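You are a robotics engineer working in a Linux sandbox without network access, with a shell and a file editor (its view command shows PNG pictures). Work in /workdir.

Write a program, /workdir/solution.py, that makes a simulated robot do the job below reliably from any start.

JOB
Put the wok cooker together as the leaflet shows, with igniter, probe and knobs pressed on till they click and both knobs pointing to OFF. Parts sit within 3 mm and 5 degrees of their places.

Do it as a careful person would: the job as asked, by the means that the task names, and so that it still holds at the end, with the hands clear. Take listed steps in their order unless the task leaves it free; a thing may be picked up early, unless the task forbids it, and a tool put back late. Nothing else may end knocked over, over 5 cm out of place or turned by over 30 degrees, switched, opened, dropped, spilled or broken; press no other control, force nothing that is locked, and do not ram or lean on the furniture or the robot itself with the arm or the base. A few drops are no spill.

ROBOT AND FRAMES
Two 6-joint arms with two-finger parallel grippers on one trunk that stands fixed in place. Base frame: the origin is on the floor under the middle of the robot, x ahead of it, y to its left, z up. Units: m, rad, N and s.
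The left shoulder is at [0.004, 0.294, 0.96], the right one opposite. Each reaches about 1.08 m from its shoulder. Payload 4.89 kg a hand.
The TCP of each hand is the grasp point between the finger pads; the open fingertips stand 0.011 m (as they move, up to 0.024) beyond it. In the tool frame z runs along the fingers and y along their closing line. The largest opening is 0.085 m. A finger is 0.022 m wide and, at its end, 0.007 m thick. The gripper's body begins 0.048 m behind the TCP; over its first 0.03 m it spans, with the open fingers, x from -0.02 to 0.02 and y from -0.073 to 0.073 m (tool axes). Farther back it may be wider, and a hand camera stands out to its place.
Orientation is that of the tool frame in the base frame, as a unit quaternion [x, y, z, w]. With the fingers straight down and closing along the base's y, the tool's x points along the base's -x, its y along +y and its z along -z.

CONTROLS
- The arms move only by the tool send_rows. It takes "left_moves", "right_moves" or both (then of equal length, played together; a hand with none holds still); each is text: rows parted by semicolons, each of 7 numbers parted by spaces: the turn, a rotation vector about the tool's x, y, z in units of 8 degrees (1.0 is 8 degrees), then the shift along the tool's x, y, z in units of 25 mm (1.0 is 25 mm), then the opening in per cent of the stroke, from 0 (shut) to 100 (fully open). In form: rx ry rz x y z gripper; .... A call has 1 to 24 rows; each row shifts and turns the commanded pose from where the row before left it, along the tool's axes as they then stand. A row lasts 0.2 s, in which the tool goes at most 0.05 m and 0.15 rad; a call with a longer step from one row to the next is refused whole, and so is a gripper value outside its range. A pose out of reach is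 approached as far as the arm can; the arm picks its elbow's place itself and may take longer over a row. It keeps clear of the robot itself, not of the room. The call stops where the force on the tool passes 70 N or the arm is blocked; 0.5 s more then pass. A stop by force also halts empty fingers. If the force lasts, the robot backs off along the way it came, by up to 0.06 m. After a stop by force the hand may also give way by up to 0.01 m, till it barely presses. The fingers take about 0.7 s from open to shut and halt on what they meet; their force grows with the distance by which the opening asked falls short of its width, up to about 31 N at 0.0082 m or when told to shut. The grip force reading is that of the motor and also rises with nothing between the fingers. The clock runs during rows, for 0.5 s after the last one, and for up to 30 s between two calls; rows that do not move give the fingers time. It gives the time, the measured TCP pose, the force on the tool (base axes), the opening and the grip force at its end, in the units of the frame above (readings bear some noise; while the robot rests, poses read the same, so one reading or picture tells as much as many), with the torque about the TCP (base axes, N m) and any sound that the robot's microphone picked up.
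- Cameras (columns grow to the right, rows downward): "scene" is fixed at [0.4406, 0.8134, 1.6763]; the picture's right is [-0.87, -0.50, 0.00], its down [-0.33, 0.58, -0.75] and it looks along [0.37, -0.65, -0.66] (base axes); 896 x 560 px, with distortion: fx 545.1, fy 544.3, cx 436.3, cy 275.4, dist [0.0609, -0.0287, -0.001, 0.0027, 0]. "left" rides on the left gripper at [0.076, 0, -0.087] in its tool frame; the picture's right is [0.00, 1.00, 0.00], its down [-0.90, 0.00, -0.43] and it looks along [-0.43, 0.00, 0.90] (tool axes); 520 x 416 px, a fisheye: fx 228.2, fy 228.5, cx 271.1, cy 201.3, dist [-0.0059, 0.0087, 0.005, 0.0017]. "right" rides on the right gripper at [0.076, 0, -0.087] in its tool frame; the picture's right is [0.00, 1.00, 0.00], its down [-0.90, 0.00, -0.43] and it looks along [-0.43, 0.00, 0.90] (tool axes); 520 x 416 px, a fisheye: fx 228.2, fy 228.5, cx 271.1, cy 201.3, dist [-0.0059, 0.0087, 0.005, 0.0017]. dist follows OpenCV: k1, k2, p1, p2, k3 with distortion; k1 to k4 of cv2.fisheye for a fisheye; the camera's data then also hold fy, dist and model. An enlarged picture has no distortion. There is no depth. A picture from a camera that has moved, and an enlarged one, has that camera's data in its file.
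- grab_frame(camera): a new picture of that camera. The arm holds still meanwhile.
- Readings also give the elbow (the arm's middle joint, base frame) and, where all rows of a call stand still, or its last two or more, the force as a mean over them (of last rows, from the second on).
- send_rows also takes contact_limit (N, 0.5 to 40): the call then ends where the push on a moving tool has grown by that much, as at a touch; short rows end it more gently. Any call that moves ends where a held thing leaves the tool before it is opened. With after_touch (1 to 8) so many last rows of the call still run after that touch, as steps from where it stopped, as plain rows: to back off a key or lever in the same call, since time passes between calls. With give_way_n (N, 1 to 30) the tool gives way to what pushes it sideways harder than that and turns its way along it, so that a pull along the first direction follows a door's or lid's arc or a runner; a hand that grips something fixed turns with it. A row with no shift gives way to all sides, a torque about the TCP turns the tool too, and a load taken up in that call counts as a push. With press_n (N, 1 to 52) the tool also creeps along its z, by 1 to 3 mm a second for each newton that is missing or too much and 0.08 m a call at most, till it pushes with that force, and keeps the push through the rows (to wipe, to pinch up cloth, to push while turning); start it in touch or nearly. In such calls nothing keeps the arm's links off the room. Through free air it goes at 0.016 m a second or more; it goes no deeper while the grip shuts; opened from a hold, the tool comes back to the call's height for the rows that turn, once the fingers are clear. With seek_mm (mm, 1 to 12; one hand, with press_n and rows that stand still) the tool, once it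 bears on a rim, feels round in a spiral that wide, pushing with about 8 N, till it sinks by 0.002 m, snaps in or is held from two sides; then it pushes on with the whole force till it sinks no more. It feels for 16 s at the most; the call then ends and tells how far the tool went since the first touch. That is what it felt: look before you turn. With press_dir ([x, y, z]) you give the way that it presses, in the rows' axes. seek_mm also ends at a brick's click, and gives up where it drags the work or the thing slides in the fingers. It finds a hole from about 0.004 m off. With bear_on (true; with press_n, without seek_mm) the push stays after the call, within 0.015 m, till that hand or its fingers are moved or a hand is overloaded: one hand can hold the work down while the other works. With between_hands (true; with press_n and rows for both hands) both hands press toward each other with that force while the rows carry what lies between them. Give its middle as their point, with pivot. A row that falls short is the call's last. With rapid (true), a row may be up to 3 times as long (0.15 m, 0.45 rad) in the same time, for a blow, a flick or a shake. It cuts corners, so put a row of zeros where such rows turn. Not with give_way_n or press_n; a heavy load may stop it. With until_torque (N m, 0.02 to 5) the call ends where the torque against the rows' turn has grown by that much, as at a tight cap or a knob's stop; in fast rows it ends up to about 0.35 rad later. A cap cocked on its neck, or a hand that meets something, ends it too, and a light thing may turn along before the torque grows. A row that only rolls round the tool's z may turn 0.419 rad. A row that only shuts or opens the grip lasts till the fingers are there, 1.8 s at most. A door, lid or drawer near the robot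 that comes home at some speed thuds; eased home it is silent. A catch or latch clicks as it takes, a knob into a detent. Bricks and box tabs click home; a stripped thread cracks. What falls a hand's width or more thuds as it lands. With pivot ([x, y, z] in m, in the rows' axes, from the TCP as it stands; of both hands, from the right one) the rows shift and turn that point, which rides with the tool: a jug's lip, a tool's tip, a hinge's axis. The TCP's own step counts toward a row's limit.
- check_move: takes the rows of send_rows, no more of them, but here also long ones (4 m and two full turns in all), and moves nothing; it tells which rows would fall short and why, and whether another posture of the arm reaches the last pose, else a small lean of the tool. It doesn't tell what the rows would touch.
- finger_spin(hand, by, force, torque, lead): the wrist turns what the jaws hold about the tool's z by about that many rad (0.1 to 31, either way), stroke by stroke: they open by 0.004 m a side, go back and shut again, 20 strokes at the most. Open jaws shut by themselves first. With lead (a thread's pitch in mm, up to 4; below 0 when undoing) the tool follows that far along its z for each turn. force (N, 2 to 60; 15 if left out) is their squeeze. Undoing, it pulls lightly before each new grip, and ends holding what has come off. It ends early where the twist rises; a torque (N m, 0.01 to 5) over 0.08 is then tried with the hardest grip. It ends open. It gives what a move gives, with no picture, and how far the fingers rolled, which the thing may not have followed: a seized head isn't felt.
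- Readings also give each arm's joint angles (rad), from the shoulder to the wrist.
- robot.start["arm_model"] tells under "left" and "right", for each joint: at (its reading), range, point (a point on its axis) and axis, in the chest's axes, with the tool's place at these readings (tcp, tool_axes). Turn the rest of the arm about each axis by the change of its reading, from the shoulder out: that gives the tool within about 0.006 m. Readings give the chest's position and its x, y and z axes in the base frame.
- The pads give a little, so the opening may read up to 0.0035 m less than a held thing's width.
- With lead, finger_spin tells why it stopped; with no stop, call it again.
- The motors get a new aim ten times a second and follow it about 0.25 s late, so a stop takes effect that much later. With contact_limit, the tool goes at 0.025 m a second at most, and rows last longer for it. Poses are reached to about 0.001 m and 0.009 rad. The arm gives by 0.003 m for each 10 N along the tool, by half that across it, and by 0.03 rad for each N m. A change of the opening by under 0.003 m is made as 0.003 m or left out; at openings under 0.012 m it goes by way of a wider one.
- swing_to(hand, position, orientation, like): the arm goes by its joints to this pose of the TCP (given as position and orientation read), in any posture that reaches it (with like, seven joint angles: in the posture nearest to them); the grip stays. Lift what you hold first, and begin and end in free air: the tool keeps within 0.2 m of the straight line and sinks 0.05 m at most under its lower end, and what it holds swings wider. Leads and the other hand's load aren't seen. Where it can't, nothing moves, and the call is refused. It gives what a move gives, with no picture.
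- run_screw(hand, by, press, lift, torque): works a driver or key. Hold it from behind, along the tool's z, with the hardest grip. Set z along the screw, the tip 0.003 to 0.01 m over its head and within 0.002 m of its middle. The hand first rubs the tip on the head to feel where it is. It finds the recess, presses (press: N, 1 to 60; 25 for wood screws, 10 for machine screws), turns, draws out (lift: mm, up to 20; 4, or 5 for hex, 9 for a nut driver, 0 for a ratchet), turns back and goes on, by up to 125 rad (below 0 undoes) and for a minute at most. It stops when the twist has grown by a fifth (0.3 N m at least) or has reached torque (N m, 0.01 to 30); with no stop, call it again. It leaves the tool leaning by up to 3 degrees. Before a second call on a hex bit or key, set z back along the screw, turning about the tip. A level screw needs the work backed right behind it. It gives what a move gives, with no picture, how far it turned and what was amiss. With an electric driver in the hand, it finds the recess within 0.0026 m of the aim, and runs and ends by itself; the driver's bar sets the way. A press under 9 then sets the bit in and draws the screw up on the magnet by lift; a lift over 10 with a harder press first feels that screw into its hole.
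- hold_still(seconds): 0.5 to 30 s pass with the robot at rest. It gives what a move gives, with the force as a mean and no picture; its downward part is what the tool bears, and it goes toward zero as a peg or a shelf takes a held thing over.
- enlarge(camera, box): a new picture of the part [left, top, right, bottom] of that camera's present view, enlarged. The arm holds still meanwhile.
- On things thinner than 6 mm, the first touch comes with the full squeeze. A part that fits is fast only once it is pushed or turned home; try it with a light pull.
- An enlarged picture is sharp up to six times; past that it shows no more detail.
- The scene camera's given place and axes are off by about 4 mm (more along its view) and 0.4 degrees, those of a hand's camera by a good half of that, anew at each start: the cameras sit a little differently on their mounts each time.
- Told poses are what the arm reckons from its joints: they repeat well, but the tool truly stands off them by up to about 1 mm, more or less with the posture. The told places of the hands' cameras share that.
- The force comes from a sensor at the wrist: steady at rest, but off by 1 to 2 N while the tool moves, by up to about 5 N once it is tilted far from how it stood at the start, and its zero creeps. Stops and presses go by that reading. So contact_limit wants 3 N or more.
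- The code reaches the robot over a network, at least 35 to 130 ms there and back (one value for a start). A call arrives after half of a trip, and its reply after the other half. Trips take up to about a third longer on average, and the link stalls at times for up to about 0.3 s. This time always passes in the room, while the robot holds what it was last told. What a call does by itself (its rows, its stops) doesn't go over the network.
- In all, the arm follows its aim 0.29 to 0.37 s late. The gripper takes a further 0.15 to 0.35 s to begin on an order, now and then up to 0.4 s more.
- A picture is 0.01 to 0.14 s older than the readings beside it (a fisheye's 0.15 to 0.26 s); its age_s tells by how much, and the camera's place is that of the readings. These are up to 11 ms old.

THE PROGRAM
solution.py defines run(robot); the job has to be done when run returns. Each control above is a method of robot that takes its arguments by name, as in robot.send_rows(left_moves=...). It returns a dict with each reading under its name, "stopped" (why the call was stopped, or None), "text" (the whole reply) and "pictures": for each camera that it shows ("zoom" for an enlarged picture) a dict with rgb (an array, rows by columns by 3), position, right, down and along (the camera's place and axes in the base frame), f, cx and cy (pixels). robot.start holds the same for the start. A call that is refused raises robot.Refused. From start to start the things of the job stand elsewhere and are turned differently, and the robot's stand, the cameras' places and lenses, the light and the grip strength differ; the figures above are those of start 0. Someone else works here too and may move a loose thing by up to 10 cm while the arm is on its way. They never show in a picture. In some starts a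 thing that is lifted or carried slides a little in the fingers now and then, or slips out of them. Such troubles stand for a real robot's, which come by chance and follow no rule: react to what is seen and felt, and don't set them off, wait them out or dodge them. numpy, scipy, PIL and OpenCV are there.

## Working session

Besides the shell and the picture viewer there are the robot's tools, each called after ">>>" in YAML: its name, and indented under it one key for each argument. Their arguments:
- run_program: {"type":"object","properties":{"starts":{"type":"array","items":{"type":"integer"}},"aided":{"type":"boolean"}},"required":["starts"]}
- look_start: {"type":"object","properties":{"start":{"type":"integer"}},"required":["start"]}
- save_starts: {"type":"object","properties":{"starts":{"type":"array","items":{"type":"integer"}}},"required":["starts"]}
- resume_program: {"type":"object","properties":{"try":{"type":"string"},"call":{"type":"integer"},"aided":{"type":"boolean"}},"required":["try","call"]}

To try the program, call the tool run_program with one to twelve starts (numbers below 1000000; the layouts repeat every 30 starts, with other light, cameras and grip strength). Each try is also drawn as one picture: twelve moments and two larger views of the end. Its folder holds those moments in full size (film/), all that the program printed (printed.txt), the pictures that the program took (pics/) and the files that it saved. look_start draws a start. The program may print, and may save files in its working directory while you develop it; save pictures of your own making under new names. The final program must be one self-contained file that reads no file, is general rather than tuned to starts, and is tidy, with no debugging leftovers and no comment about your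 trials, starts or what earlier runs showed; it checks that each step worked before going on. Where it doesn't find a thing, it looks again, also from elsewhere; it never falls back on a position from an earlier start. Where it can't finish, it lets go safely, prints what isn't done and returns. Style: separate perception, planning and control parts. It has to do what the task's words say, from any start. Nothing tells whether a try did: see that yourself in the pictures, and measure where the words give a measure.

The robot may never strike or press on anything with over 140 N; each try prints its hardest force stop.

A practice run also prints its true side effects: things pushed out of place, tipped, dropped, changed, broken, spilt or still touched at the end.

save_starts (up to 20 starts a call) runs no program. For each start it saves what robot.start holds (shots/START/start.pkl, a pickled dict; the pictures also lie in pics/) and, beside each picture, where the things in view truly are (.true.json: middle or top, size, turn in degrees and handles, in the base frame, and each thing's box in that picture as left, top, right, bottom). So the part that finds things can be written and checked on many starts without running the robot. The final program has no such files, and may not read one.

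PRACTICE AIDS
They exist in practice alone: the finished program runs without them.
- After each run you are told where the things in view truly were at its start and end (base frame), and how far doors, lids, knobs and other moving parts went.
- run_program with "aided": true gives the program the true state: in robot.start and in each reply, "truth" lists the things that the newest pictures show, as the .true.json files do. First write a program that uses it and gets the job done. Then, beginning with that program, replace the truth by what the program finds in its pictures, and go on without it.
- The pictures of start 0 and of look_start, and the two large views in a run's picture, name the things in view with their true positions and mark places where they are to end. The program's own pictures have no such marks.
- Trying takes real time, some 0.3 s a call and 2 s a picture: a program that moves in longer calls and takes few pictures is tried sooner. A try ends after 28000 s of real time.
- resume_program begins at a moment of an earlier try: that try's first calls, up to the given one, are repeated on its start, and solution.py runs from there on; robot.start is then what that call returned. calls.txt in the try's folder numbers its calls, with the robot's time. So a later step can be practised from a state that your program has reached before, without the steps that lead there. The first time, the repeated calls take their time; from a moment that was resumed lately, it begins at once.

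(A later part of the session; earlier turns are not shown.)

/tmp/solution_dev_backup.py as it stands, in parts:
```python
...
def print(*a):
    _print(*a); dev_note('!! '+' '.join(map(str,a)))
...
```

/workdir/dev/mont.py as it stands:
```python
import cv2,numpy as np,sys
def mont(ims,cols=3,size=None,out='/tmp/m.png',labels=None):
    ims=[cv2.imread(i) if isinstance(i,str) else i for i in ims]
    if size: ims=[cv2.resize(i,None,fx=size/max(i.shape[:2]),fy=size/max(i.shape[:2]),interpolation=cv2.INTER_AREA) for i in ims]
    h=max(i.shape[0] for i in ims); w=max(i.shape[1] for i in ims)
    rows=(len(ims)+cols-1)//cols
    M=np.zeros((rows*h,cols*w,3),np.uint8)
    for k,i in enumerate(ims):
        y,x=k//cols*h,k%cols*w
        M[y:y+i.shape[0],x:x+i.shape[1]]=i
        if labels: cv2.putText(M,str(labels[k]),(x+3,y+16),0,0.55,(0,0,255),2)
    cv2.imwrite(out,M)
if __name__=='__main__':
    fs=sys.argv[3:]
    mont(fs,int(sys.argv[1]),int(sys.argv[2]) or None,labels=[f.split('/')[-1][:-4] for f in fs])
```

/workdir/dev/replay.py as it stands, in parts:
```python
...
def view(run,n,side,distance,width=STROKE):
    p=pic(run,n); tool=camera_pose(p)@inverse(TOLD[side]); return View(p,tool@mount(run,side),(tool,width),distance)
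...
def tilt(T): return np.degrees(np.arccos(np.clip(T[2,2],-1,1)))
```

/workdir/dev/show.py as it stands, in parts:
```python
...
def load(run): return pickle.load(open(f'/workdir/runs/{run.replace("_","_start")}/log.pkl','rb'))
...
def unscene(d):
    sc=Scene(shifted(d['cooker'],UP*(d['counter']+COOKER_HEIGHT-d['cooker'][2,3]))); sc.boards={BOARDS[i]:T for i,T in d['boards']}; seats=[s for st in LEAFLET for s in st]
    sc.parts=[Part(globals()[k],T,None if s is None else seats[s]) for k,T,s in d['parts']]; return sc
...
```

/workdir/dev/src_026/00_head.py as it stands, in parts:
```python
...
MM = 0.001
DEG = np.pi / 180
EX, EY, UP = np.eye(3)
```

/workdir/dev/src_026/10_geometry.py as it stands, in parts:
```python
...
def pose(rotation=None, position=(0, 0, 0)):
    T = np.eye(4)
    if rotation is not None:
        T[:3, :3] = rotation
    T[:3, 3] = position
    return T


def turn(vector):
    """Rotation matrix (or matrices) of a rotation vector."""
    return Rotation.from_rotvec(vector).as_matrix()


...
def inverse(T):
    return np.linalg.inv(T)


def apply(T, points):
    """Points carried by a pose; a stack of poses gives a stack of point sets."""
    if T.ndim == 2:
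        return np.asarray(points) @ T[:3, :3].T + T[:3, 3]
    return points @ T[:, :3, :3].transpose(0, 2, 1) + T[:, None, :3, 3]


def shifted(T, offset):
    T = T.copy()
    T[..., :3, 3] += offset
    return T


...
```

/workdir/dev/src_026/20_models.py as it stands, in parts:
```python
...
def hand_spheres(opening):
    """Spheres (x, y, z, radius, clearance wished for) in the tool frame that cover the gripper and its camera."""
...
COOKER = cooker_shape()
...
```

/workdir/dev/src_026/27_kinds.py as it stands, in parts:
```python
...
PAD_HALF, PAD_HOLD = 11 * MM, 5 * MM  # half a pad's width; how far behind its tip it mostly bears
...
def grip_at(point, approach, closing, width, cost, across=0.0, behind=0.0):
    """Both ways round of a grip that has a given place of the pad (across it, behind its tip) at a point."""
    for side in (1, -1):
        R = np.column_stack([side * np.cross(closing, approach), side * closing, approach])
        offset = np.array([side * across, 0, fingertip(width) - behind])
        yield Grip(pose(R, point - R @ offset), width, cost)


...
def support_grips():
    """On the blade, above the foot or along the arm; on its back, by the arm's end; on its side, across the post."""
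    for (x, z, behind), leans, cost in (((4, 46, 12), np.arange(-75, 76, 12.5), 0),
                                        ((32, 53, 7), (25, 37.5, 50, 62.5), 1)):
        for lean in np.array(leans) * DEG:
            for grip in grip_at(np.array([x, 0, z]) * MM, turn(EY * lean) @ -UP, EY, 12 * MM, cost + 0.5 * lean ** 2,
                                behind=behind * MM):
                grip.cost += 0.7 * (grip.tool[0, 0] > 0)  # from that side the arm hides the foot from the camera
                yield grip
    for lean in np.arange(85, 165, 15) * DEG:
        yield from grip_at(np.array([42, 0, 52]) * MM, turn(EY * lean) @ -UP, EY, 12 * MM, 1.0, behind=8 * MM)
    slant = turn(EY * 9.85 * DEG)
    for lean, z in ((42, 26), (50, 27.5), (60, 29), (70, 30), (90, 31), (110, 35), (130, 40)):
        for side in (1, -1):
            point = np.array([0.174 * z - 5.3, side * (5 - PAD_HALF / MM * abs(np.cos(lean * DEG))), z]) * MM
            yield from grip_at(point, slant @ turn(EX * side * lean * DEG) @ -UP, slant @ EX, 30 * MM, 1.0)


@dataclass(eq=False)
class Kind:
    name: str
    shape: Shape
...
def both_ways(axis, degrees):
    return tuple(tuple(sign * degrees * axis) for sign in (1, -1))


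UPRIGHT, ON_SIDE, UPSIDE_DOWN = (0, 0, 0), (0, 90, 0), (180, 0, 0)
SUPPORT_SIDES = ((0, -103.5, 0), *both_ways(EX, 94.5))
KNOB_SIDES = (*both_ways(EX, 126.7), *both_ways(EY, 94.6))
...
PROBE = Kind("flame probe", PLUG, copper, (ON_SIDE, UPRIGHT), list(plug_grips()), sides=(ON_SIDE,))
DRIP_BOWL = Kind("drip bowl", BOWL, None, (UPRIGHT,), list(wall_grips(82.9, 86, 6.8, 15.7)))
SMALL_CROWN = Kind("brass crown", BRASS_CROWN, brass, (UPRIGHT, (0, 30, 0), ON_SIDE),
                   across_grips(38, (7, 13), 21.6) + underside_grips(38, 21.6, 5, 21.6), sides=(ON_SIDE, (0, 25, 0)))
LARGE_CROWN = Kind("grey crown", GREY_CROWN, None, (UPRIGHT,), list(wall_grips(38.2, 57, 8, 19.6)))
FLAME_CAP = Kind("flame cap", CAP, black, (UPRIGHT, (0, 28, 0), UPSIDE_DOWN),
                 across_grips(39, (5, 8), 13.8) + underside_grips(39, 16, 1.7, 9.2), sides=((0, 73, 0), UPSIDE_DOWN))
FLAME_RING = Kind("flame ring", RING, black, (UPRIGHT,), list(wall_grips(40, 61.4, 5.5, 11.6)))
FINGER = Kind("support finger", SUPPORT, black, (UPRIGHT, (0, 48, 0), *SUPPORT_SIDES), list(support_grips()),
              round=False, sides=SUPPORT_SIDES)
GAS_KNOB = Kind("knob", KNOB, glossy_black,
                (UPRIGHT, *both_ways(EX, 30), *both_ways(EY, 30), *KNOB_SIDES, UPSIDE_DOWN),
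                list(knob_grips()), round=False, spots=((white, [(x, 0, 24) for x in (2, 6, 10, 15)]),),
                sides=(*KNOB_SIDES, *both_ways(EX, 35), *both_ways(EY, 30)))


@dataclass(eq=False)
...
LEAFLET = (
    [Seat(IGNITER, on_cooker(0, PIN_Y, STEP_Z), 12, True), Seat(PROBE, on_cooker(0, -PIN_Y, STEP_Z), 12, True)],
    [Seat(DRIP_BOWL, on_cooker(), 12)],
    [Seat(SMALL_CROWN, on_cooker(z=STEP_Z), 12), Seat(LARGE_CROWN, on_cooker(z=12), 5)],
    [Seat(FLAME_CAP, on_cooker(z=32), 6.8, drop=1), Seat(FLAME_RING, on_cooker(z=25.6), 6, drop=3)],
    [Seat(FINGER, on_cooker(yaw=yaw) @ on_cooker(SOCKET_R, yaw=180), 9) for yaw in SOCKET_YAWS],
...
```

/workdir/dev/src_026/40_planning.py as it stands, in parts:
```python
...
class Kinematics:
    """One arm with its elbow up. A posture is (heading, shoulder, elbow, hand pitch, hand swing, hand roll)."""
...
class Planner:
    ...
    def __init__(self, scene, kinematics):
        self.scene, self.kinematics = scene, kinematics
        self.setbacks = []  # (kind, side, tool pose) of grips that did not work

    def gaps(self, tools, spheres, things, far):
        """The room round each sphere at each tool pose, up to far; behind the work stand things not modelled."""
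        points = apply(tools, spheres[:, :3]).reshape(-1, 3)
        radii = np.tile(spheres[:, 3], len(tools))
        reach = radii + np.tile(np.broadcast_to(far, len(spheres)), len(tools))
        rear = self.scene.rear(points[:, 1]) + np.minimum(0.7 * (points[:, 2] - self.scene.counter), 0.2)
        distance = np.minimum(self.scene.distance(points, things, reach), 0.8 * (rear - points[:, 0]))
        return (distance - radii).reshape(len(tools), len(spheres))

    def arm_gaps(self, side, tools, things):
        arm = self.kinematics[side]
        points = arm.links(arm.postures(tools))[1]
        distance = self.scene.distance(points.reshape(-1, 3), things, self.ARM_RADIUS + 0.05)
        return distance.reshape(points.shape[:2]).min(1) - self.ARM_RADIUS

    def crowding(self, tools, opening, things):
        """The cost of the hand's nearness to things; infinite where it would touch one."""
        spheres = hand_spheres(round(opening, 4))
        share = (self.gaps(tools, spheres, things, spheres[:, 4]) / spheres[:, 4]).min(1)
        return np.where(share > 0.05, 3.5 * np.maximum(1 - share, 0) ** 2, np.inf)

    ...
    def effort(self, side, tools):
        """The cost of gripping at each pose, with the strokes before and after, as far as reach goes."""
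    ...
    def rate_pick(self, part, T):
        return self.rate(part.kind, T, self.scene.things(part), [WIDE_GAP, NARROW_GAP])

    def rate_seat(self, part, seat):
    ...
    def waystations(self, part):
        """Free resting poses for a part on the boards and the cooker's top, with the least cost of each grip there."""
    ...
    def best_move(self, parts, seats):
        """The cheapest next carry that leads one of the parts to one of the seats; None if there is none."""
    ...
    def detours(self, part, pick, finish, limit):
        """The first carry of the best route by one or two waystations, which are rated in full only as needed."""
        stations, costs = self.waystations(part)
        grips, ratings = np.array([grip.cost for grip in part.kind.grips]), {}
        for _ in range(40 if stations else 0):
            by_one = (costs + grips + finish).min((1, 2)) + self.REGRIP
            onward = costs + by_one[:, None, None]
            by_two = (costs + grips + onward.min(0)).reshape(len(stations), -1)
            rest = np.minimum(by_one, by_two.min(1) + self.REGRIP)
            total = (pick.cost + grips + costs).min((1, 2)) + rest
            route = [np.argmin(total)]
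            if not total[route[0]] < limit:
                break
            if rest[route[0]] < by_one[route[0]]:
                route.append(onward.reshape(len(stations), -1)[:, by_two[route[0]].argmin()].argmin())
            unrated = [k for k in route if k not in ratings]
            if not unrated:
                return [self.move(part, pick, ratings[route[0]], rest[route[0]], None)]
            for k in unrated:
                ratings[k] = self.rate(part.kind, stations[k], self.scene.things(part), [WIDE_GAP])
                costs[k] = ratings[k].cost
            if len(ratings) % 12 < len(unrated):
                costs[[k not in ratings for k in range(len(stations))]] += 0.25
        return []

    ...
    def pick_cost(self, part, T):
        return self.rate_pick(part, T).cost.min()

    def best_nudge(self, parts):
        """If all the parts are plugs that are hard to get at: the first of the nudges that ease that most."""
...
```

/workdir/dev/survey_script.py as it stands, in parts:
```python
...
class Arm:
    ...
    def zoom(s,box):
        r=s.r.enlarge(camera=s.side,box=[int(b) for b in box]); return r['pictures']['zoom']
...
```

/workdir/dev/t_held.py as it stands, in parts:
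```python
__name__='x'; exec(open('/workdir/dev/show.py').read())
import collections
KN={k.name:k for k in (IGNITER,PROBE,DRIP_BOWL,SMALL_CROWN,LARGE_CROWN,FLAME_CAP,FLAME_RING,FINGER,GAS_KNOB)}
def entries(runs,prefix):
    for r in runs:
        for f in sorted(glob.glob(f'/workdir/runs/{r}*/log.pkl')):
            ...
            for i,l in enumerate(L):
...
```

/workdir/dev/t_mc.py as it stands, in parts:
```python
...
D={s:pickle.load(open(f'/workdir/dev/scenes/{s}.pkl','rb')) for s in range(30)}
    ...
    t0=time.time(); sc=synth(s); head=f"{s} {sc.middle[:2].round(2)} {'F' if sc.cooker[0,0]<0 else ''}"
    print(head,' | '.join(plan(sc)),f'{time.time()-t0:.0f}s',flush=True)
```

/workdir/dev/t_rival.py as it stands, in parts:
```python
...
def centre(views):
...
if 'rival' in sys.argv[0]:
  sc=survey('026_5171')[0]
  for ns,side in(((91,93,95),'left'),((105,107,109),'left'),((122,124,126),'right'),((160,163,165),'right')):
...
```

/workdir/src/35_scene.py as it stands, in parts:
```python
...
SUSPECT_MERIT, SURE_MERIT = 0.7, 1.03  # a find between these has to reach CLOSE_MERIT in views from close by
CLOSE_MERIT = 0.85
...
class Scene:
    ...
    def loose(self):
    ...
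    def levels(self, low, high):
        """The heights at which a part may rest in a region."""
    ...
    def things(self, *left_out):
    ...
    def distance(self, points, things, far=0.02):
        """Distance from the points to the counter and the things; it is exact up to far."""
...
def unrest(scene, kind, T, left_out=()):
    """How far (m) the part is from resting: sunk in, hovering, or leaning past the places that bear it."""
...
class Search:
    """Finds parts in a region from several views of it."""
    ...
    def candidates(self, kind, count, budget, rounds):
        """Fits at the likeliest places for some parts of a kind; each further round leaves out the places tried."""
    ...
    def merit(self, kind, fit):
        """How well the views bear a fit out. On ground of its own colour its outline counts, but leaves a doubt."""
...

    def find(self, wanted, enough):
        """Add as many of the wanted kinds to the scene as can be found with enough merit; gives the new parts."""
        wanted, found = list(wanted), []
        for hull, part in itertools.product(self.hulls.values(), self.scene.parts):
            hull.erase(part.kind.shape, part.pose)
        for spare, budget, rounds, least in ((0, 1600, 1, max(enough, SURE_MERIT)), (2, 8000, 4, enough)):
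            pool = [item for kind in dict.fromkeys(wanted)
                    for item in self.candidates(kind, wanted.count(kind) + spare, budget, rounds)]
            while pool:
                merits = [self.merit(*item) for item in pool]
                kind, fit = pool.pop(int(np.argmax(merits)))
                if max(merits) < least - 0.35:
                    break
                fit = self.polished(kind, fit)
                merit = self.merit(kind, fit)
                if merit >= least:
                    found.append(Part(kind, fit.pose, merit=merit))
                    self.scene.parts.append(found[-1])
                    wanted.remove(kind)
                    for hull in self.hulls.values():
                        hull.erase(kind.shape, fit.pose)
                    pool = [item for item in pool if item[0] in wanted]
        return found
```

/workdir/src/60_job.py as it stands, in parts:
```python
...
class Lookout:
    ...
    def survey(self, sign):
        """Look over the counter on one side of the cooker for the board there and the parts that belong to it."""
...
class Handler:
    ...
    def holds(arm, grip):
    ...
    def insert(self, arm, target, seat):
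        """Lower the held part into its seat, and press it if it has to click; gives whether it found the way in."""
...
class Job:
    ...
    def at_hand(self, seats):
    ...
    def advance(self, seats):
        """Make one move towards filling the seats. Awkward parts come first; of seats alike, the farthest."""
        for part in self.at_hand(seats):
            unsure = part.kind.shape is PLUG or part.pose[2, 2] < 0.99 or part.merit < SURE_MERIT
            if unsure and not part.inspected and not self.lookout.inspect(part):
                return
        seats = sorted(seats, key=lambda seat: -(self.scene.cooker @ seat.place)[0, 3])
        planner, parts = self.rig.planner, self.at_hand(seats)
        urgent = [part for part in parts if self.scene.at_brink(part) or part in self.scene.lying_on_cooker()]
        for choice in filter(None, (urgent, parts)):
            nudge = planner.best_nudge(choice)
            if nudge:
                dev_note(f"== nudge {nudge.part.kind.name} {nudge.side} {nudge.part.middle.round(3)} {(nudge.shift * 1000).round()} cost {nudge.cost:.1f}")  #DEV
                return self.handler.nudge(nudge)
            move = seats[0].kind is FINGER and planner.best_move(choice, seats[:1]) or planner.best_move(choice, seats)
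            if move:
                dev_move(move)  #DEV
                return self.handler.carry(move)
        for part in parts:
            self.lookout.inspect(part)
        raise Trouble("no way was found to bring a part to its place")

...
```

```bash
cd /workdir; python3 - <<'E'
def sub(path, a, b, n=1):
    path='src/'+path
    s=open(path).read(); assert s.count(a)==n,(path,a,s.count(a)); open(path,'w').write(s.replace(a,b))
sub('27_kinds.py','''                sides=(*KNOB_SIDES, *both_ways(EX, 35), *both_ways(EY, 30)))
''','''                sides=(*KNOB_SIDES, *both_ways(EX, 35), *both_ways(EY, 30)))
LOOK_ALIKES = {FLAME_CAP: GAS_KNOB, GAS_KNOB: FLAME_CAP}
''')
sub('35_scene.py','''    def find(self, wanted, enough):
''','''    def outdone(self, kind, fit):
        """Whether a part of the kind that looks much like this one fits the same place better."""
        if kind not in LOOK_ALIKES:
            return False
        other, middle = LOOK_ALIKES[kind], apply(fit.pose, kind.shape.middle)
        nearby = Search(self.scene, self.views, middle - 0.045, middle + 0.045, self.levels)
        return any(np.linalg.norm(apply(rival.pose, other.shape.middle) - middle) < 0.015
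                   and nearby.merit(other, rival) > self.merit(kind, fit) + 0.1
                   for _, rival in nearby.candidates(other, 1, 1600, 1))

    def find(self, wanted, enough):
''')
sub('35_scene.py','''                if merit >= least:
''','''                if merit >= least and not self.outdone(kind, fit):
''')
E
cat > /tmp/a.py <<'E'
import sys; sys.argv=['x']
exec(open('/workdir/dev/t_rival.py').read())
sc,views,S,wanted=survey('026_5171')
for ns,side in(((91,93,95),'left'),((105,107,109),'left'),((122,124,126),'right'),((160,163,165),'right')):
    vs=[view('026_5171',n,side,.2) for n in ns]; m=centre(vs); R=.057
    for k in(FLAME_CAP,GAS_KNOB):
        sc.parts=[]; t0=time.time()
        f=Search(sc,vs,m-R,m+R,sc.levels(m-R,m+R)).find([k],CLOSE_MERIT); print(ns,k.name,[(p.middle.round(3),round(p.merit,2),round(tilt(p.pose))) for p in f],'%.1fs'%(time.time()-t0))
sc.parts=[]; t0=time.time()
for p in S.find(wanted,SUSPECT_MERIT): print(p.kind.name,p.middle.round(3),'t%.0f m%.2f'%(tilt(p.pose),p.merit))
print(time.time()-t0)
E
python3 /tmp/a.py; python3 dev/lg.py 022_2173 | sed -n '/#336/,/#345/p' | cut -c1-160
```

```text
(91, 93, 95) flame cap [] 2.7s
(91, 93, 95) knob [(array([ 0.589, -0.047,  0.919]), np.float64(1.37), 28)] 2.0s
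(105, 107, 109) flame cap [] 3.8s
(105, 107, 109) knob [(array([ 0.589, -0.047,  0.918]), np.float64(1.47), 28)] 1.4s
(122, 124, 126) flame cap [] 3.0s
(122, 124, 126) knob [(array([ 0.734, -0.156,  0.923]), np.float64(1.77), 0)] 1.2s
(160, 163, 165) flame cap [(array([ 0.644, -0.153,  0.919]), np.float64(1.57), 0)] 1.5s
(160, 163, 165) knob [] 6.2s
knob [ 0.734 -0.156  0.923] t0 m1.86
flame cap [ 0.644 -0.153  0.919] t0 m1.52
support finger [ 0.612 -0.274  0.943] t0 m1.50
support finger [ 0.732 -0.238  0.944] t0 m1.47
support finger [ 0.679 -0.271  0.943] t0 m1.45
knob [ 0.588 -0.046  0.919] t30 m1.44
support finger [ 0.783 -0.364  0.907] t94 m1.44
flame ring [ 0.741 -0.036  0.917] t0 m1.20
10.574420928955078
[678] #336 inspect: knob 0.00 [0.616 -0.339 0.922] t1
[688] #340 inspect: knob 0.00 [0.616 -0.339 0.923] t1
[698] #344 inspect: knob 0.00 [0.616 -0.339 0.923] t1
[698] !! Trouble: no way was found to bring a part to its place.
[704] #346 follow: c0.37 s0.50 n228 mv[0.3 0 0] tn[0 0 0.5] | [0.8 -0.1 1.6] t0
[712] #350 inspect: knob 0.00 [0.616 -0.339 0.922] t0
[722] #354 inspect: knob 0.00 [0.616 -0.339 0.923] t1
[722] !! Trouble: no way was found to bring a part to its place.
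[729] #356 follow: c0.36 s0.51 n227 mv[0 0.3 0] tn[0 0 0.6] | [1.1 -0.3 1.6] t0
[737] #360 inspect: knob 0.00 [0.616 -0.339 0.923] t0
[747] #364 inspect: knob 0.00 [0.616 -0.339 0.922] t1
[747] !! Trouble: no way was found to bring a part to its place.
[754] #366 follow: c0.39 s0.49 n227 mv[0.4 0.4 0] tn[0 0 0.6] | [0.7 -0.5 1.6] t0
[762] #370 inspect: knob 0.00 [0.616 -0.339 0.923] t0
[772] #374 inspect: knob 0.00 [0.616 -0.339 0.922] t1
[772] !! Trouble: no way was found to bring a part to its place.
[779] #376 follow: c0.36 s0.51 n228 mv[0.5 -0.1 0] tn[0 0 0.5] | [0.6 0 1.6] t0
[787] #380 inspect: knob 0.00 [0.616 -0.339 0.922] t0
[797] #384 inspect: knob 0.00 [0.616 -0.339 0.922] t1
[797] !! Trouble: no way was found to bring a part to its place.
[804] #386 follow: c0.37 s0.50 n225 mv[0.2 0.4 0] tn[0 0 0.6] | [0.9 -0.5 1.6] t0
[812] #390 inspect: knob 0.00 [0.616 -0.339 0.923] t0
[822] #394 inspect: knob 0.00 [0.616 -0.339 0.922] t1
[822] !! Trouble: no way was found to bring a part to its place.
[829] #396 follow: c0.36 s0.50 n228 mv[0.4 -0.2 0] tn[0 0 0.5] | [0.7 0.2 1.6] t0
[837] #400 inspect: knob 0.00 [0.616 -0.339 0.923] t0
[847] #404 inspect: knob 0.00 [0.616 -0.339 0.923] t1
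[847] !! Trouble: no way was found to bring a part to its place.
[854] #406 follow: c0.35 s0.50 n226 mv[0 -0.2 0] tn[0 0 0.4] | [1.2 0.1 1.6] t0
[862] #410 inspect: knob 0.00 [0.616 -0.339 0.922] t0
[873] #414 inspect: knob 0.00 [0.616 -0.339 0.922] t0
[873] !! Trouble: no way was found to bring a part to its place.
[879] #416 follow: c0.38 s0.50 n227 mv[0.3 0.2 0] tn[0 0 0.6] | [0.8 -0.2 1.6] t0
[887] #420 inspect: knob 0.00 [0.616 -0.339 0.923] t0
[897] #424 inspect: knob 0.00 [0.616 -0.339 0.922] t1
[897] !! Trouble: no way was found to bring a part to its place.
[904] #426 follow: c0.38 s0.51 n227 mv[0.5 0.5 0] tn[0 0 0.6] | [0.6 -0.5 1.6] t0
[912] #430 inspect: knob 0.00 [0.616 -0.339 0.923] t0
[922] #434 inspect: knob 0.00 [0.616 -0.339 0.922] t1
[922] !! Trouble: no way was found to bring a part to its place.
[929] #436 follow: c0.39 s0.52 n228 mv[0.3 0.5 0] tn[0 0 0.6] | [0.9 -0.5 1.6] t0
[937] #440 inspect: knob 0.00 [0.616 -0.339 0.922] t0
[947] #444 inspect: knob 0.00 [0.616 -0.339 0.922] t1
[947] !! Trouble: no way was found to bring a part to its place.
[954] #446 follow: c0.36 s0.53 n227 mv[0.3 0 0] tn[0 0 0.5] | [0.8 0 1.6] t0
[962] #450 inspect: knob 0.00 [0.616 -0.339 0.923] t0
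[972] #454 inspect: knob 0.00 [0.616 -0.339 0.922] t1
[972] !! Trouble: no way was found to bring a part to its place.
[978] #456 follow: c0.37 s0.51 n226 mv[0.3 0.4 0] tn[0 0 0.6] | [0.9 -0.5 1.6] t0
[986] #460 inspect: knob 0.00 [0.616 -0.339 0.923] t0
[996] #464 inspect: knob 0.00 [0.616 -0.339 0.922] t1
[996] !! Trouble: no way was found to bring a part to its place.
[1003] #466 follow: c0.38 s0.51 n227 mv[0.2 0.6 0] tn[0 0 0.6] | [0.9 -0.6 1.6] t0
[1011] #470 inspect: knob 0.00 [0.616 -0.339 0.923] t0
[1021] #474 inspect: knob 0.00 [0.616 -0.339 0.922] t1
[1021] !! Trouble: no way was found to bring a part to its place.
[1027] #476 follow: c0.33 s0.50 n231 mv[-0.1 -0.2 0] tn[0 0 0.3] | [1.2 0.2 1.6] t0
[1036] #480 inspect: knob 0.00 [0.616 -0.339 0.922] t0
[1046] #484 inspect: knob 0.00 [0.616 -0.339 0.923] t1
[1046] !! Trouble: no way was found to bring a part to its place.
[1052] #486 follow: c0.35 s0.48 n226 mv[0.5 0.2 0] tn[0 0 0.6] | [0.6 -0.2 1.6] t0
[1060] #490 inspect: knob 0.00 [0.616 -0.339 0.922] t0
[1070] #494 inspect: knob 0.00 [0.616 -0.339 0.922] t1
[1070] !! Trouble: no way was found to bring a part to its place.
[1076] !! Not done: knob, knob.
```

```bash
cd /workdir; python3 - <<'E'
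import cv2,glob,sys,json
sys.path.insert(0,'/workdir/dev')
from mont import mont
ims=[]
for f in sorted(glob.glob(f'/workdir/runs/026_start5140/pics/*zoom.png'))[-4:]:
    n=int(f.split('/')[-1][:3]); im=cv2.imread(f); cv2.putText(im,f'{n}',(5,32),0,1,(0,255,255),2); ims.append(im)
mont(ims,4,400)
E
```

```text
(no output)
```

View /tmp/m.png

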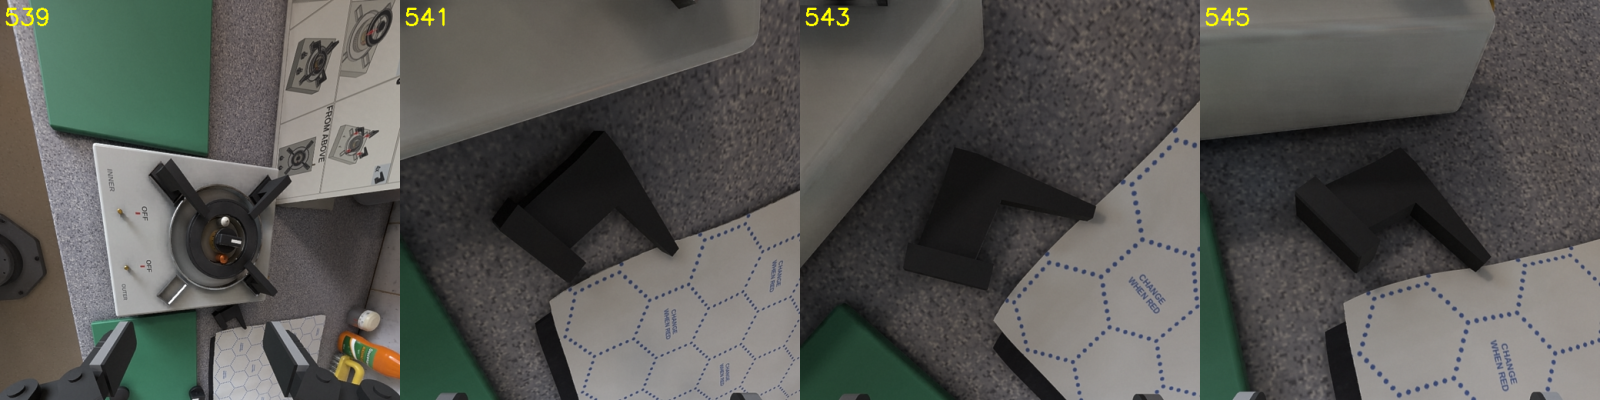

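```bash
cd /workdir; cat > dev/t_5140.py <<'E'
import sys; sys.argv=['x']
exec(open('/workdir/dev/t_rival.py').read())
sc=unscene(pickle.load(open('/workdir/dev/scenes/10.pkl','rb')))
seats=[x for st in LEAFLET[:5] for x in st]
for x in seats:
    if x.kind is FINGER and (sc.cooker@x.place)[0,3]<.88 and (sc.cooker@x.place)[1,3]<.08: last=x; continue
    p=[p for p in sc.loose() if p.kind is x.kind][0]; p.seat=x; p.pose=sc.cooker@x.place
sc.parts=[p for p in sc.parts if p.seat or p.kind is not FINGER]
vs=[view('026_5140',n,'right',.2) for n in (541,543,545)]; m=centre(vs); R=.085
part=Search(sc,vs,m-R,m+R,sc.levels(m-R,m+R)).find([FINGER],CLOSE_MERIT)[0]; print(part.middle,part.merit,tilt(part.pose),part.pose.round(2))
pl=Planner(sc,{k:Kinematics(k,[0,0,.96]) for k in('left','right')})
pickle.dump(part.pose,open('/tmp/p5140.pkl','wb'))
r=pl.rate_pick(part,part.pose); print([(a,g,round(r.cost[a,g],1)) for a,g in np.argwhere(np.isfinite(r.cost))])
idx,poses,tools=pl.holds(FINGER,part.pose); things=sc.things(part)
for i,T in zip(idx,tools):
    e=[pl.effort(s,T[None])[0] for s in('left','right')]; w=FINGER.grips[i].width
    sp=hand_spheres(round(w+.006,4)); g=pl.gaps(T[None],sp,things,.02)[0]
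    print(i,'w%.0f tilt %.0f'%(w*1000,np.degrees(np.arccos(-T[2,2]))),'app',T[:3,2].round(2),'eff',np.round(e,1),'arm',[round(pl.arm_gaps(s,T[None],things)[0],3) for s in('left','right')],'gap %.1f'%(g.min()*1000),(sp[g.argmin(),:3]*1000).round())
print(pl.best_move([part],[last]))
E
python3 dev/t_5140.py
```

```text
[ 0.94959851 -0.10173492  0.9074878 ] 0.9784999999999999 94.28593605520452 [[ 0.51 -0.06  0.86  0.91]
 [-0.86 -0.04  0.51 -0.1 ]
 [-0.   -1.   -0.07  0.91]
 [ 0.    0.    0.    1.  ]]
[]
46 w30 tilt 52 app [-0.74 -0.29 -0.61] eff [inf inf] arm [np.float64(-0.039), np.float64(0.009)] gap -49.6 [ 78.   8. -98.]
47 w30 tilt 52 app [-0.74 -0.29 -0.61] eff [inf inf] arm [np.float64(-0.039), np.float64(0.009)] gap -23.7 [ -9.  45. -49.]
50 w30 tilt 44 app [-0.65 -0.26 -0.72] eff [inf inf] arm [np.float64(-0.013), np.float64(0.03)] gap -37.8 [ 78.   8. -98.]
51 w30 tilt 44 app [-0.65 -0.26 -0.72] eff [inf inf] arm [np.float64(-0.013), np.float64(0.03)] gap -18.9 [ -8.  42. -25.]
54 w30 tilt 34 app [-0.52 -0.21 -0.83] eff [inf inf] arm [np.float64(0.016), np.float64(0.057)] gap -20.4 [ 78.   8. -98.]
55 w30 tilt 34 app [-0.52 -0.21 -0.83] eff [inf inf] arm [np.float64(0.016), np.float64(0.057)] gap -17.4 [ -8.  42. -25.]
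58 w30 tilt 24 app [-0.38 -0.16 -0.91] eff [inf inf] arm [np.float64(0.043), np.float64(0.071)] gap -15.4 [  8. -42. -25.]
59 w30 tilt 24 app [-0.38 -0.16 -0.91] eff [inf inf] arm [np.float64(0.043), np.float64(0.071)] gap -15.4 [ -8.  42. -25.]
62 w30 tilt 4 app [-0.06 -0.04 -1.  ] eff [inf inf] arm [np.float64(0.06), np.float64(0.153)] gap -10.0 [  8. -42. -25.]
63 w30 tilt 4 app [-0.06 -0.04 -1.  ] eff [inf inf] arm [np.float64(0.06), np.float64(0.153)] gap -10.0 [ -8.  42. -25.]
66 w30 tilt 16 app [ 0.26  0.09 -0.96] eff [inf inf] arm [np.float64(0.059), np.float64(0.176)] gap -5.5 [  8. -42. -25.]
67 w30 tilt 16 app [ 0.26  0.09 -0.96] eff [inf 0.1] arm [np.float64(0.059), np.float64(0.176)] gap -5.5 [ -8.  42. -25.]
70 w30 tilt 36 app [ 0.55  0.2  -0.81] eff [inf inf] arm [np.float64(0.032), np.float64(0.086)] gap -1.5 [  8. -42. -25.]
71 w30 tilt 36 app [ 0.55  0.2  -0.81] eff [inf 0.2] arm [np.float64(0.032), np.float64(0.086)] gap -1.5 [ -8.  42. -25.]
None
```

```bash
cd /workdir; cat > dev/t_drop.py <<'E'
import sys; ARGS=sys.argv[1:]; sys.argv=['x']
exec(open('/workdir/dev/t_mc.py').read())
NAMES=dict(plug=PROBE,bowl=DRIP_BOWL,brass=SMALL_CROWN,grey=LARGE_CROWN,cap=FLAME_CAP,ring=FLAME_RING,sup=FINGER,knob=GAS_KNOB)
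RESTS=dict(plug=[ON_SIDE],bowl=[UPRIGHT],grey=[UPRIGHT],ring=[UPRIGHT],brass=[UPRIGHT,ON_SIDE,UPSIDE_DOWN],cap=[UPRIGHT,UPSIDE_DOWN],sup=[*SUPPORT_SIDES[1:]*2,SUPPORT_SIDES[0],UPRIGHT],knob=[UPRIGHT,UPSIDE_DOWN,*KNOB_SIDES])
def dropped(name,seed):
    r=np.random.default_rng(seed); kind=NAMES[name]
    sc=unscene(D[int(r.integers(30))])
    for st in LEAFLET:
        mine=[x for x in st if x.kind is kind]
        seat=mine[int(r.integers(len(mine)))] if mine else None
        for x in st:
            if x is seat or mine and r.random()<.5: continue
            p=[p for p in sc.loose() if p.kind is x.kind][0]; p.seat=x; p.pose=sc.cooker@x.place
        if mine: break
    part=[p for p in sc.loose() if p.kind is kind][0]; a,b=part.middle,(sc.cooker@seat.place)[:3,3]
    for _ in range(2000):
        xy=(a+r.random()*(b-a))[:2]+r.normal(size=2)*.05
        if xy[0]<sc.front: continue
        R=turn(UP*r.uniform(0,6.283))@turn(np.array(RESTS[name][int(r.integers(len(RESTS[name])))])*DEG)
        skin=kind.shape.skin(.003)@R.T
        for z in (0,.012,.062):
            T=pose(R,[*(xy-(R@kind.shape.middle)[:2]),sc.counter+z-skin[:,2].min()])
            if sc.distance(apply(T,kind.shape.skin(.003)),sc.things(part)).min()>-.0005 and unrest(sc,kind,T,[part])<1e-4:
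                part.pose=T; return sc,part,seat
def route(sc,part,seat):
    pl=Planner(sc,{k:Kinematics(k,[0,0,.96]) for k in('left','right')}); out=[]
    for _ in range(6):
        n=pl.best_nudge([part])
        if n: out.append(f'N{(n.shift*1000).round()[:2]}'); part.pose=shifted(part.pose,n.shift); continue
        m=pl.best_move([part],[seat])
        if m is None: return out+[f'!!NONE pick{pl.pick_cost(part,part.pose):.1f} seat{pl.rate_seat(part,seat).cost.min():.1f}']
        out.append(f'{m.cost:.1f}g{[g is m.grip for g in part.kind.grips].index(True)}'); part.pose=m.target
        if m.seat: return out
    return out+['!!LOOP']
if ARGS:
  for name in ARGS[0].split(','):
    for s in (range(int(ARGS[1]),int(ARGS[2])) if len(ARGS)==3 else map(int,ARGS[1].split(','))):
        d=dropped(name,s)
        if not d: continue
        sc,part,seat=d; t0=time.time()
        wall=COOKER.solids[0].distance(apply(inverse(sc.cooker)@part.pose,part.kind.shape.skin(.003))).min()
        head=f"{name} {s} rel{(part.middle-sc.middle).round(3)} x{part.middle[0]:.2f} t{np.degrees(np.arccos(np.clip(part.pose[2,2],-1,1))):.0f} wall{wall*1000:.0f}"
        print(head,' '.join(route(sc,part,seat)),f'{time.time()-t0:.0f}s',flush=True)
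E
export OMP_NUM_THREADS=1 OPENBLAS_NUM_THREADS=1; timeout 560 python3 dev/t_drop.py sup 0 70 > /tmp/d1.txt 2>&1 & timeout 560 python3 dev/t_drop.py grey,ring,bowl,brass,cap,knob,plug 0 30 > /tmp/d2.txt 2>&1; wait; cat /tmp/d1.txt /tmp/d2.txt | awk '{n[$1]++; if($0~/!!/) f[$1]++} END{for(k in n) print k,n[k],f[k]}'; grep -h '!!\|Error' /tmp/d1.txt /tmp/d2.txt
```

```text
cap 30 
grey 30 
ring 30 
knob 30 4
bowl 30 
plug 30 1
sup 70 1
brass 30 
sup 37 rel[ 0.016 -0.341 -0.041] x0.77 t94 wall186 !!NONE pick0.1 seat0.0 4s
knob 3 rel[-0.174  0.015 -0.049] x0.58 t127 wall2 !!NONE pickinf seat0.0 0s
knob 9 rel[-0.119 -0.068  0.019] x0.63 t95 wall0 !!NONE pick0.0 seat0.0 14s
knob 26 rel[-0.091 -0.16  -0.031] x0.71 t95 wall19 !!NONE pick2.8 seat0.0 13s
knob 28 rel[-0.168 -0.13  -0.049] x0.74 t127 wall5 !!NONE pickinf seat0.0 0s
plug 9 rel[-0.003  0.148 -0.043] x0.75 t90 wall14 !!NONE pickinf seat0.0 3s
```

```bash
cd /workdir; cat > /tmp/a.py <<'E'
import sys; sys.argv=['x']
exec(open('/workdir/dev/t_drop.py').read())
for name,s in(('sup',37),('knob',9),('knob',26)):
    sc,part,seat=dropped(name,s); pl=Planner(sc,{k:Kinematics(k,[0,0,.96]) for k in('left','right')})
    pick=pl.rate_pick(part,part.pose); fin=pl.rate_seat(part,seat).cost
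    st,costs=pl.waystations(part); g=np.array([x.cost for x in part.kind.grips])
    print(name,s,part.pose[:3,:3].round(2).tolist(),sc.middle.round(2))
    print(' pick',[(int(a),int(k),float(round(pick.cost[a,k],1))) for a,k in np.argwhere(np.isfinite(pick.cost))])
    print(' finish',[(int(a),int(k)) for a,k in np.argwhere(np.isfinite(fin))])
    first=(pick.cost+g+costs).min((1,2)); one=(costs+g+fin).min((1,2))
    att=collections.Counter((tuple(T[2,:3].round(1).tolist()),bool(np.isfinite(f)),bool(np.isfinite(o))) for T,f,o in zip(st,first,one))
    for k in sorted(att): print('   up-in-part',k,att[k])
E
python3 /tmp/a.py
```

```text
sup 37 [[0.92, 0.03, 0.39], [0.39, -0.07, -0.92], [0.0, 1.0, -0.08]] [0.75 0.03 0.96]
 pick [(1, 60, 1.8), (1, 61, 2.0), (1, 64, 0.1), (1, 65, 0.3), (1, 68, 0.7), (1, 69, 0.8), (1, 72, 1.3), (1, 73, 1.4)]
 finish [(0, 0), (0, 1), (0, 2), (0, 3), (0, 4), (0, 5), (0, 6), (0, 7), (0, 8), (0, 9), (0, 10), (0, 11), (0, 12), (0, 13), (0, 14), (0, 15), (0, 46), (0, 47), (0, 50), (0, 51), (0, 54), (1, 2), (1, 4), (1, 6), (1, 7), (1, 8), (1, 9), (1, 10), (1, 11), (1, 12), (1, 13), (1, 47), (1, 51)]
   up-in-part ((0.0, 0.0, 1.0), False, True) 671
   up-in-part ((0.0, 0.0, 1.0), True, True) 166
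   up-in-part ((0.0, 1.0, -0.1), False, False) 280
   up-in-part ((0.0, 1.0, -0.1), True, False) 432
   up-in-part ((1.0, 0.0, -0.2), False, False) 996
knob 9 [[-0.07, 0.51, -0.86], [0.04, 0.86, 0.51], [1.0, 0.0, -0.08]] [0.75 0.18 0.96]
 pick [(0, 96, 0.1), (0, 97, 0.4), (0, 98, 0.0), (0, 99, 0.3), (0, 100, 0.1), (1, 96, 0.1), (1, 97, 0.2), (1, 98, 0.0), (1, 99, 0.2), (1, 100, 0.2), (1, 101, 0.3)]
 finish [(0, 0), (0, 1), (0, 2), (0, 4), (0, 5), (0, 6), (0, 8), (0, 9), (0, 10), (0, 12), (0, 13), (0, 16), (0, 20), (0, 22), (0, 23), (0, 24), (0, 26), (0, 27), (0, 28), (0, 30), (0, 31), (0, 32), (0, 34), (0, 35), (0, 38), (0, 42), (0, 44), (0, 45), (0, 46), (0, 47), (0, 48), (0, 49), (0, 50), (0, 51), (0, 52), (0, 53), (0, 54), (0, 55), (0, 56), (0, 58), (0, 59), (0, 60), (0, 62), (0, 64), (1, 0), (1, 1), (1, 4), (1, 5), (1, 8), (1, 9), (1, 12), (1, 13), (1, 16), (1, 17), (1, 20), (1, 21), (1, 22), (1, 23), (1, 26), (1, 27), (1, 30), (1, 31), (1, 34), (1, 35), (1, 38), (1, 39), (1, 42), (1, 43), (1, 44), (1, 45), (1, 46), (1, 47), (1, 48), (1, 49), (1, 52), (1, 53), (1, 56), (1, 57), (1, 60), (1, 61), (1, 64), (1, 65)]
   up-in-part ((-0.5, 0.0, 0.9), False, True) 1274
   up-in-part ((0.0, -0.8, -0.6), False, False) 1282
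   up-in-part ((0.0, -0.6, 0.8), False, True) 1276
   up-in-part ((0.0, 0.0, 1.0), False, True) 1260
   up-in-part ((0.0, 0.6, 0.8), False, True) 1276
   up-in-part ((0.0, 0.8, -0.6), False, False) 1282
   up-in-part ((0.5, 0.0, 0.9), False, True) 123
   up-in-part ((0.5, 0.0, 0.9), True, True) 1151
   up-in-part ((1.0, 0.0, -0.1), True, False) 1280
knob 26 [[0.08, 0.3, 0.95], [0.02, -0.95, 0.3], [1.0, 0.0, -0.08]] [0.8  0.08 0.96]
 pick [(0, 98, 3.1), (0, 99, 2.9), (1, 99, 2.8)]
 finish [(0, 0), (0, 1), (0, 2), (0, 4), (0, 5), (0, 6), (0, 8), (0, 9), (0, 12), (0, 13), (0, 16), (0, 20), (0, 22), (0, 23), (0, 24), (0, 26), (0, 27), (0, 28), (0, 30), (0, 31), (0, 34), (0, 35), (0, 38), (0, 42), (0, 44), (0, 45), (0, 46), (0, 47), (0, 48), (0, 49), (0, 50), (0, 51), (0, 52), (0, 53), (0, 54), (0, 55), (0, 56), (0, 58), (0, 59), (0, 60), (0, 62), (0, 63), (1, 0), (1, 1), (1, 4), (1, 5), (1, 8), (1, 9), (1, 12), (1, 13), (1, 16), (1, 17), (1, 20), (1, 21), (1, 22), (1, 23), (1, 26), (1, 27), (1, 30), (1, 31), (1, 34), (1, 35), (1, 38), (1, 39), (1, 42), (1, 43), (1, 44), (1, 45), (1, 48), (1, 49), (1, 52), (1, 53), (1, 56), (1, 57), (1, 60), (1, 61), (1, 65)]
   up-in-part ((-0.5, 0.0, 0.9), False, True) 1262
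   up-in-part ((0.0, -0.8, -0.6), False, False) 1272
   up-in-part ((0.0, -0.6, 0.8), False, True) 1266
   up-in-part ((0.0, 0.0, 1.0), False, True) 1248
   up-in-part ((0.0, 0.6, 0.8), False, False) 11
   up-in-part ((0.0, 0.6, 0.8), False, True) 1255
   up-in-part ((0.0, 0.8, -0.6), False, False) 1272
   up-in-part ((0.5, 0.0, 0.9), False, False) 4
   up-in-part ((0.5, 0.0, 0.9), False, True) 777
   up-in-part ((0.5, 0.0, 0.9), True, False) 5
   up-in-part ((0.5, 0.0, 0.9), True, True) 476
   up-in-part ((1.0, 0.0, -0.1), False, False) 35
   up-in-part ((1.0, 0.0, -0.1), True, False) 1237
```

```bash
cd /workdir; python3 - <<'E'
def sub(path, a, b, n=1):
    path='src/'+path
    s=open(path).read(); assert s.count(a)==n,(path,a,s.count(a)); open(path,'w').write(s.replace(a,b))
sub('27_kinds.py','''    """On the blade, above the foot or along the arm; on its back, by the arm's end; on its side, across the post."""
''','''    """On the blade, above the foot or along the arm; on its back, by the arm's end; on its side, across the post
    or, where that lacks room, from sole to top."""
''')
sub('27_kinds.py','''            yield from grip_at(point, slant @ turn(EX * side * lean * DEG) @ -UP, slant @ EX, 30 * MM, 1.0)
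''','''            yield from grip_at(point, slant @ turn(EX * side * lean * DEG) @ -UP, slant @ EX, 30 * MM, 1.0)
    for lean, side in itertools.product(np.array([0, 15, -15, 28, -28]) * DEG, (1, -1)):
        approach = turn(UP * lean) @ EY * side
        point = np.array([-5 + 10 * side * np.sin(lean), side * (3.5 - PAD_HALF / MM * abs(np.sin(lean))), 31.8]) * MM
        yield from grip_at(point, approach, UP, 63.6 * MM, 2.5 + lean ** 2)
''')
E
python3 dev/t_5140.py | tail -13 | cut -c1-330 | sed 's/np.float64//g'
```

```text
70 w30 tilt 36 app [ 0.55  0.2  -0.81] eff [inf inf] arm [(0.032), (0.086)] gap -1.5 [  8. -42. -25.]
71 w30 tilt 36 app [ 0.55  0.2  -0.81] eff [inf 0.2] arm [(0.032), (0.086)] gap -1.5 [ -8.  42. -25.]
74 w64 tilt 4 app [-0.06 -0.04 -1.  ] eff [inf inf] arm [(0.057), (0.15)] gap -9.8 [  8.  59. -31.]
75 w64 tilt 4 app [-0.06 -0.04 -1.  ] eff [inf inf] arm [(0.057), (0.15)] gap -9.8 [ -8. -59. -31.]
78 w64 tilt 16 app [-0.2   0.19 -0.96] eff [inf inf] arm [(0.069), (0.15)] gap 3.5 [-11.  41.  17.]
79 w64 tilt 16 app [-0.2   0.19 -0.96] eff [inf inf] arm [(0.069), (0.15)] gap 3.5 [ 11. -41.  17.]
82 w64 tilt 16 app [ 0.07 -0.26 -0.96] eff [inf inf] arm [(0.039), (0.144)] gap -22.2 [  8.  59. -31.]
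83 w64 tilt 16 app [ 0.07 -0.26 -0.96] eff [inf inf] arm [(0.039), (0.144)] gap -22.2 [ -8. -59. -31.]
86 w64 tilt 28 app [-0.3   0.37 -0.88] eff [inf inf] arm [(0.063), (0.142)] gap 3.4 [-11.  41.  17.]
87 w64 tilt 28 app [-0.3   0.37 -0.88] eff [inf inf] arm [(0.063), (0.142)] gap 3.4 [ 11. -41.  17.]
90 w64 tilt 28 app [ 0.18 -0.44 -0.88] eff [inf inf] arm [(0.02), (0.064)] gap -25.7 [  8.  59. -31.]
91 w64 tilt 28 app [ 0.18 -0.44 -0.88] eff [inf inf] arm [(0.02), (0.064)] gap -25.7 [ -8. -59. -31.]
None
```

```bash
cd /workdir; python3 - <<'E'
def sub(path, a, b, n=1):
    path='src/'+path
    s=open(path).read(); assert s.count(a)==n,(path,a,s.count(a)); open(path,'w').write(s.replace(a,b))
P='40_planning.py'
sub(P,'''        self.setbacks = []  # (kind, side, tool pose) of grips that did not work

''','''        self.setbacks = []  # (kind, side, tool pose) of grips that did not work
        self.slack = 0.0    # by how much the knuckles and the hand's body count as slimmer than their model
        self.patience = 40  # how many routes by waystations are tried

    def at_a_pinch(self):
        """A planner for when this one finds no way: it tries more routes and spends the hand model's margin."""
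        planner = copy.copy(self)
        planner.slack, planner.patience = 4 * MM, 160
        return planner

''')
sub(P,'''        share = (self.gaps(tools, spheres, things, spheres[:, 4]) / spheres[:, 4]).min(1)
''','''        gaps = self.gaps(tools, spheres, things, spheres[:, 4]) + self.slack * (spheres[:, 3] > 7 * MM)
        share = (gaps / spheres[:, 4]).min(1)
''')
sub(P,'for _ in range(40 if stations else 0):','for _ in range(self.patience if stations else 0):')
J='60_job.py'
sub(J,'''        planner, parts = self.rig.planner, self.at_hand(seats)
''','''        usual, parts = self.rig.planner, self.at_hand(seats)
''')
sub(J,'''        for choice in filter(None, (urgent, parts)):
''','''        for planner, choice in itertools.product((usual, usual.at_a_pinch()), filter(None, (urgent, parts))):
''')
E
cat >> dev/t_5140.py <<'E'
t0=time.time(); m=pl.at_a_pinch().best_move([part],[last]); print('pinch',m and (m.cost,m.side,m.gap,[g is m.grip for g in FINGER.grips].index(True),m.target.round(2)),time.time()-t0)
E
python3 dev/t_5140.py | tail -4; sed -i 's/        m=pl.best_move(\[part\],\[seat\])$/        m=pl.best_move([part],[seat]) or out.append("PINCH") or pl.at_a_pinch().best_move([part],[seat])/' dev/t_drop.py; python3 dev/t_drop.py sup 37; python3 dev/t_drop.py knob 3,9,26,28;  python3 dev/t_drop.py plug 9
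cat > /tmp/a.py <<'E'
import sys; sys.argv=['x']
exec(open('/workdir/dev/t_drop.py').read())
C=collections.Counter()
for s in range(1000,1400):
    d=dropped('sup',s)
    if not d: continue
    sc,part,seat=d; pl=Planner(sc,{k:Kinematics(k,[0,0,.96]) for k in('left','right')})
    a=pl.rate_pick(part,part.pose).cost; b=pl.at_a_pinch().rate_pick(part,part.pose).cost
    C[tuple(bool(np.isfinite(x.min())) for x in(a[:,:74],a,b[:,:74],b))]+=1
print('old, +tall, pinch, pinch+tall',C)
E
python3 /tmp/a.py
```

```text
pinch (np.float64(9.641760212433171), 'right', np.float64(0.003), 71, array([[-0.5 , -0.07,  0.86,  0.7 ],
       [-0.87,  0.04, -0.5 , -0.29],
       [ 0.  , -1.  , -0.08,  0.92],
       [ 0.  ,  0.  ,  0.  ,  1.  ]])) 3.6416306495666504
sup 37 rel[ 0.016 -0.341 -0.041] x0.77 t94 wall186 PINCH 5.5g61 0.3g14 7s
knob 3 rel[-0.174  0.015 -0.049] x0.58 t127 wall2 PINCH !!NONE pickinf seat0.0 0s
knob 9 rel[-0.119 -0.068  0.019] x0.63 t95 wall0 PINCH 4.9g96 0.1g2 27s
knob 26 rel[-0.091 -0.16  -0.031] x0.71 t95 wall19 PINCH 6.3g98 0.1g2 27s
knob 28 rel[-0.168 -0.13  -0.049] x0.74 t127 wall5 PINCH !!NONE pickinf seat0.0 0s
plug 9 rel[-0.003  0.148 -0.043] x0.75 t90 wall14 PINCH !!NONE pickinf seat0.0 3s
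old, +tall, pinch, pinch+tall Counter({(True, True, True, True): 375, (False, False, False, False): 14, (False, True, False, True): 7, (False, False, True, True): 2, (False, True, True, True): 2})
```

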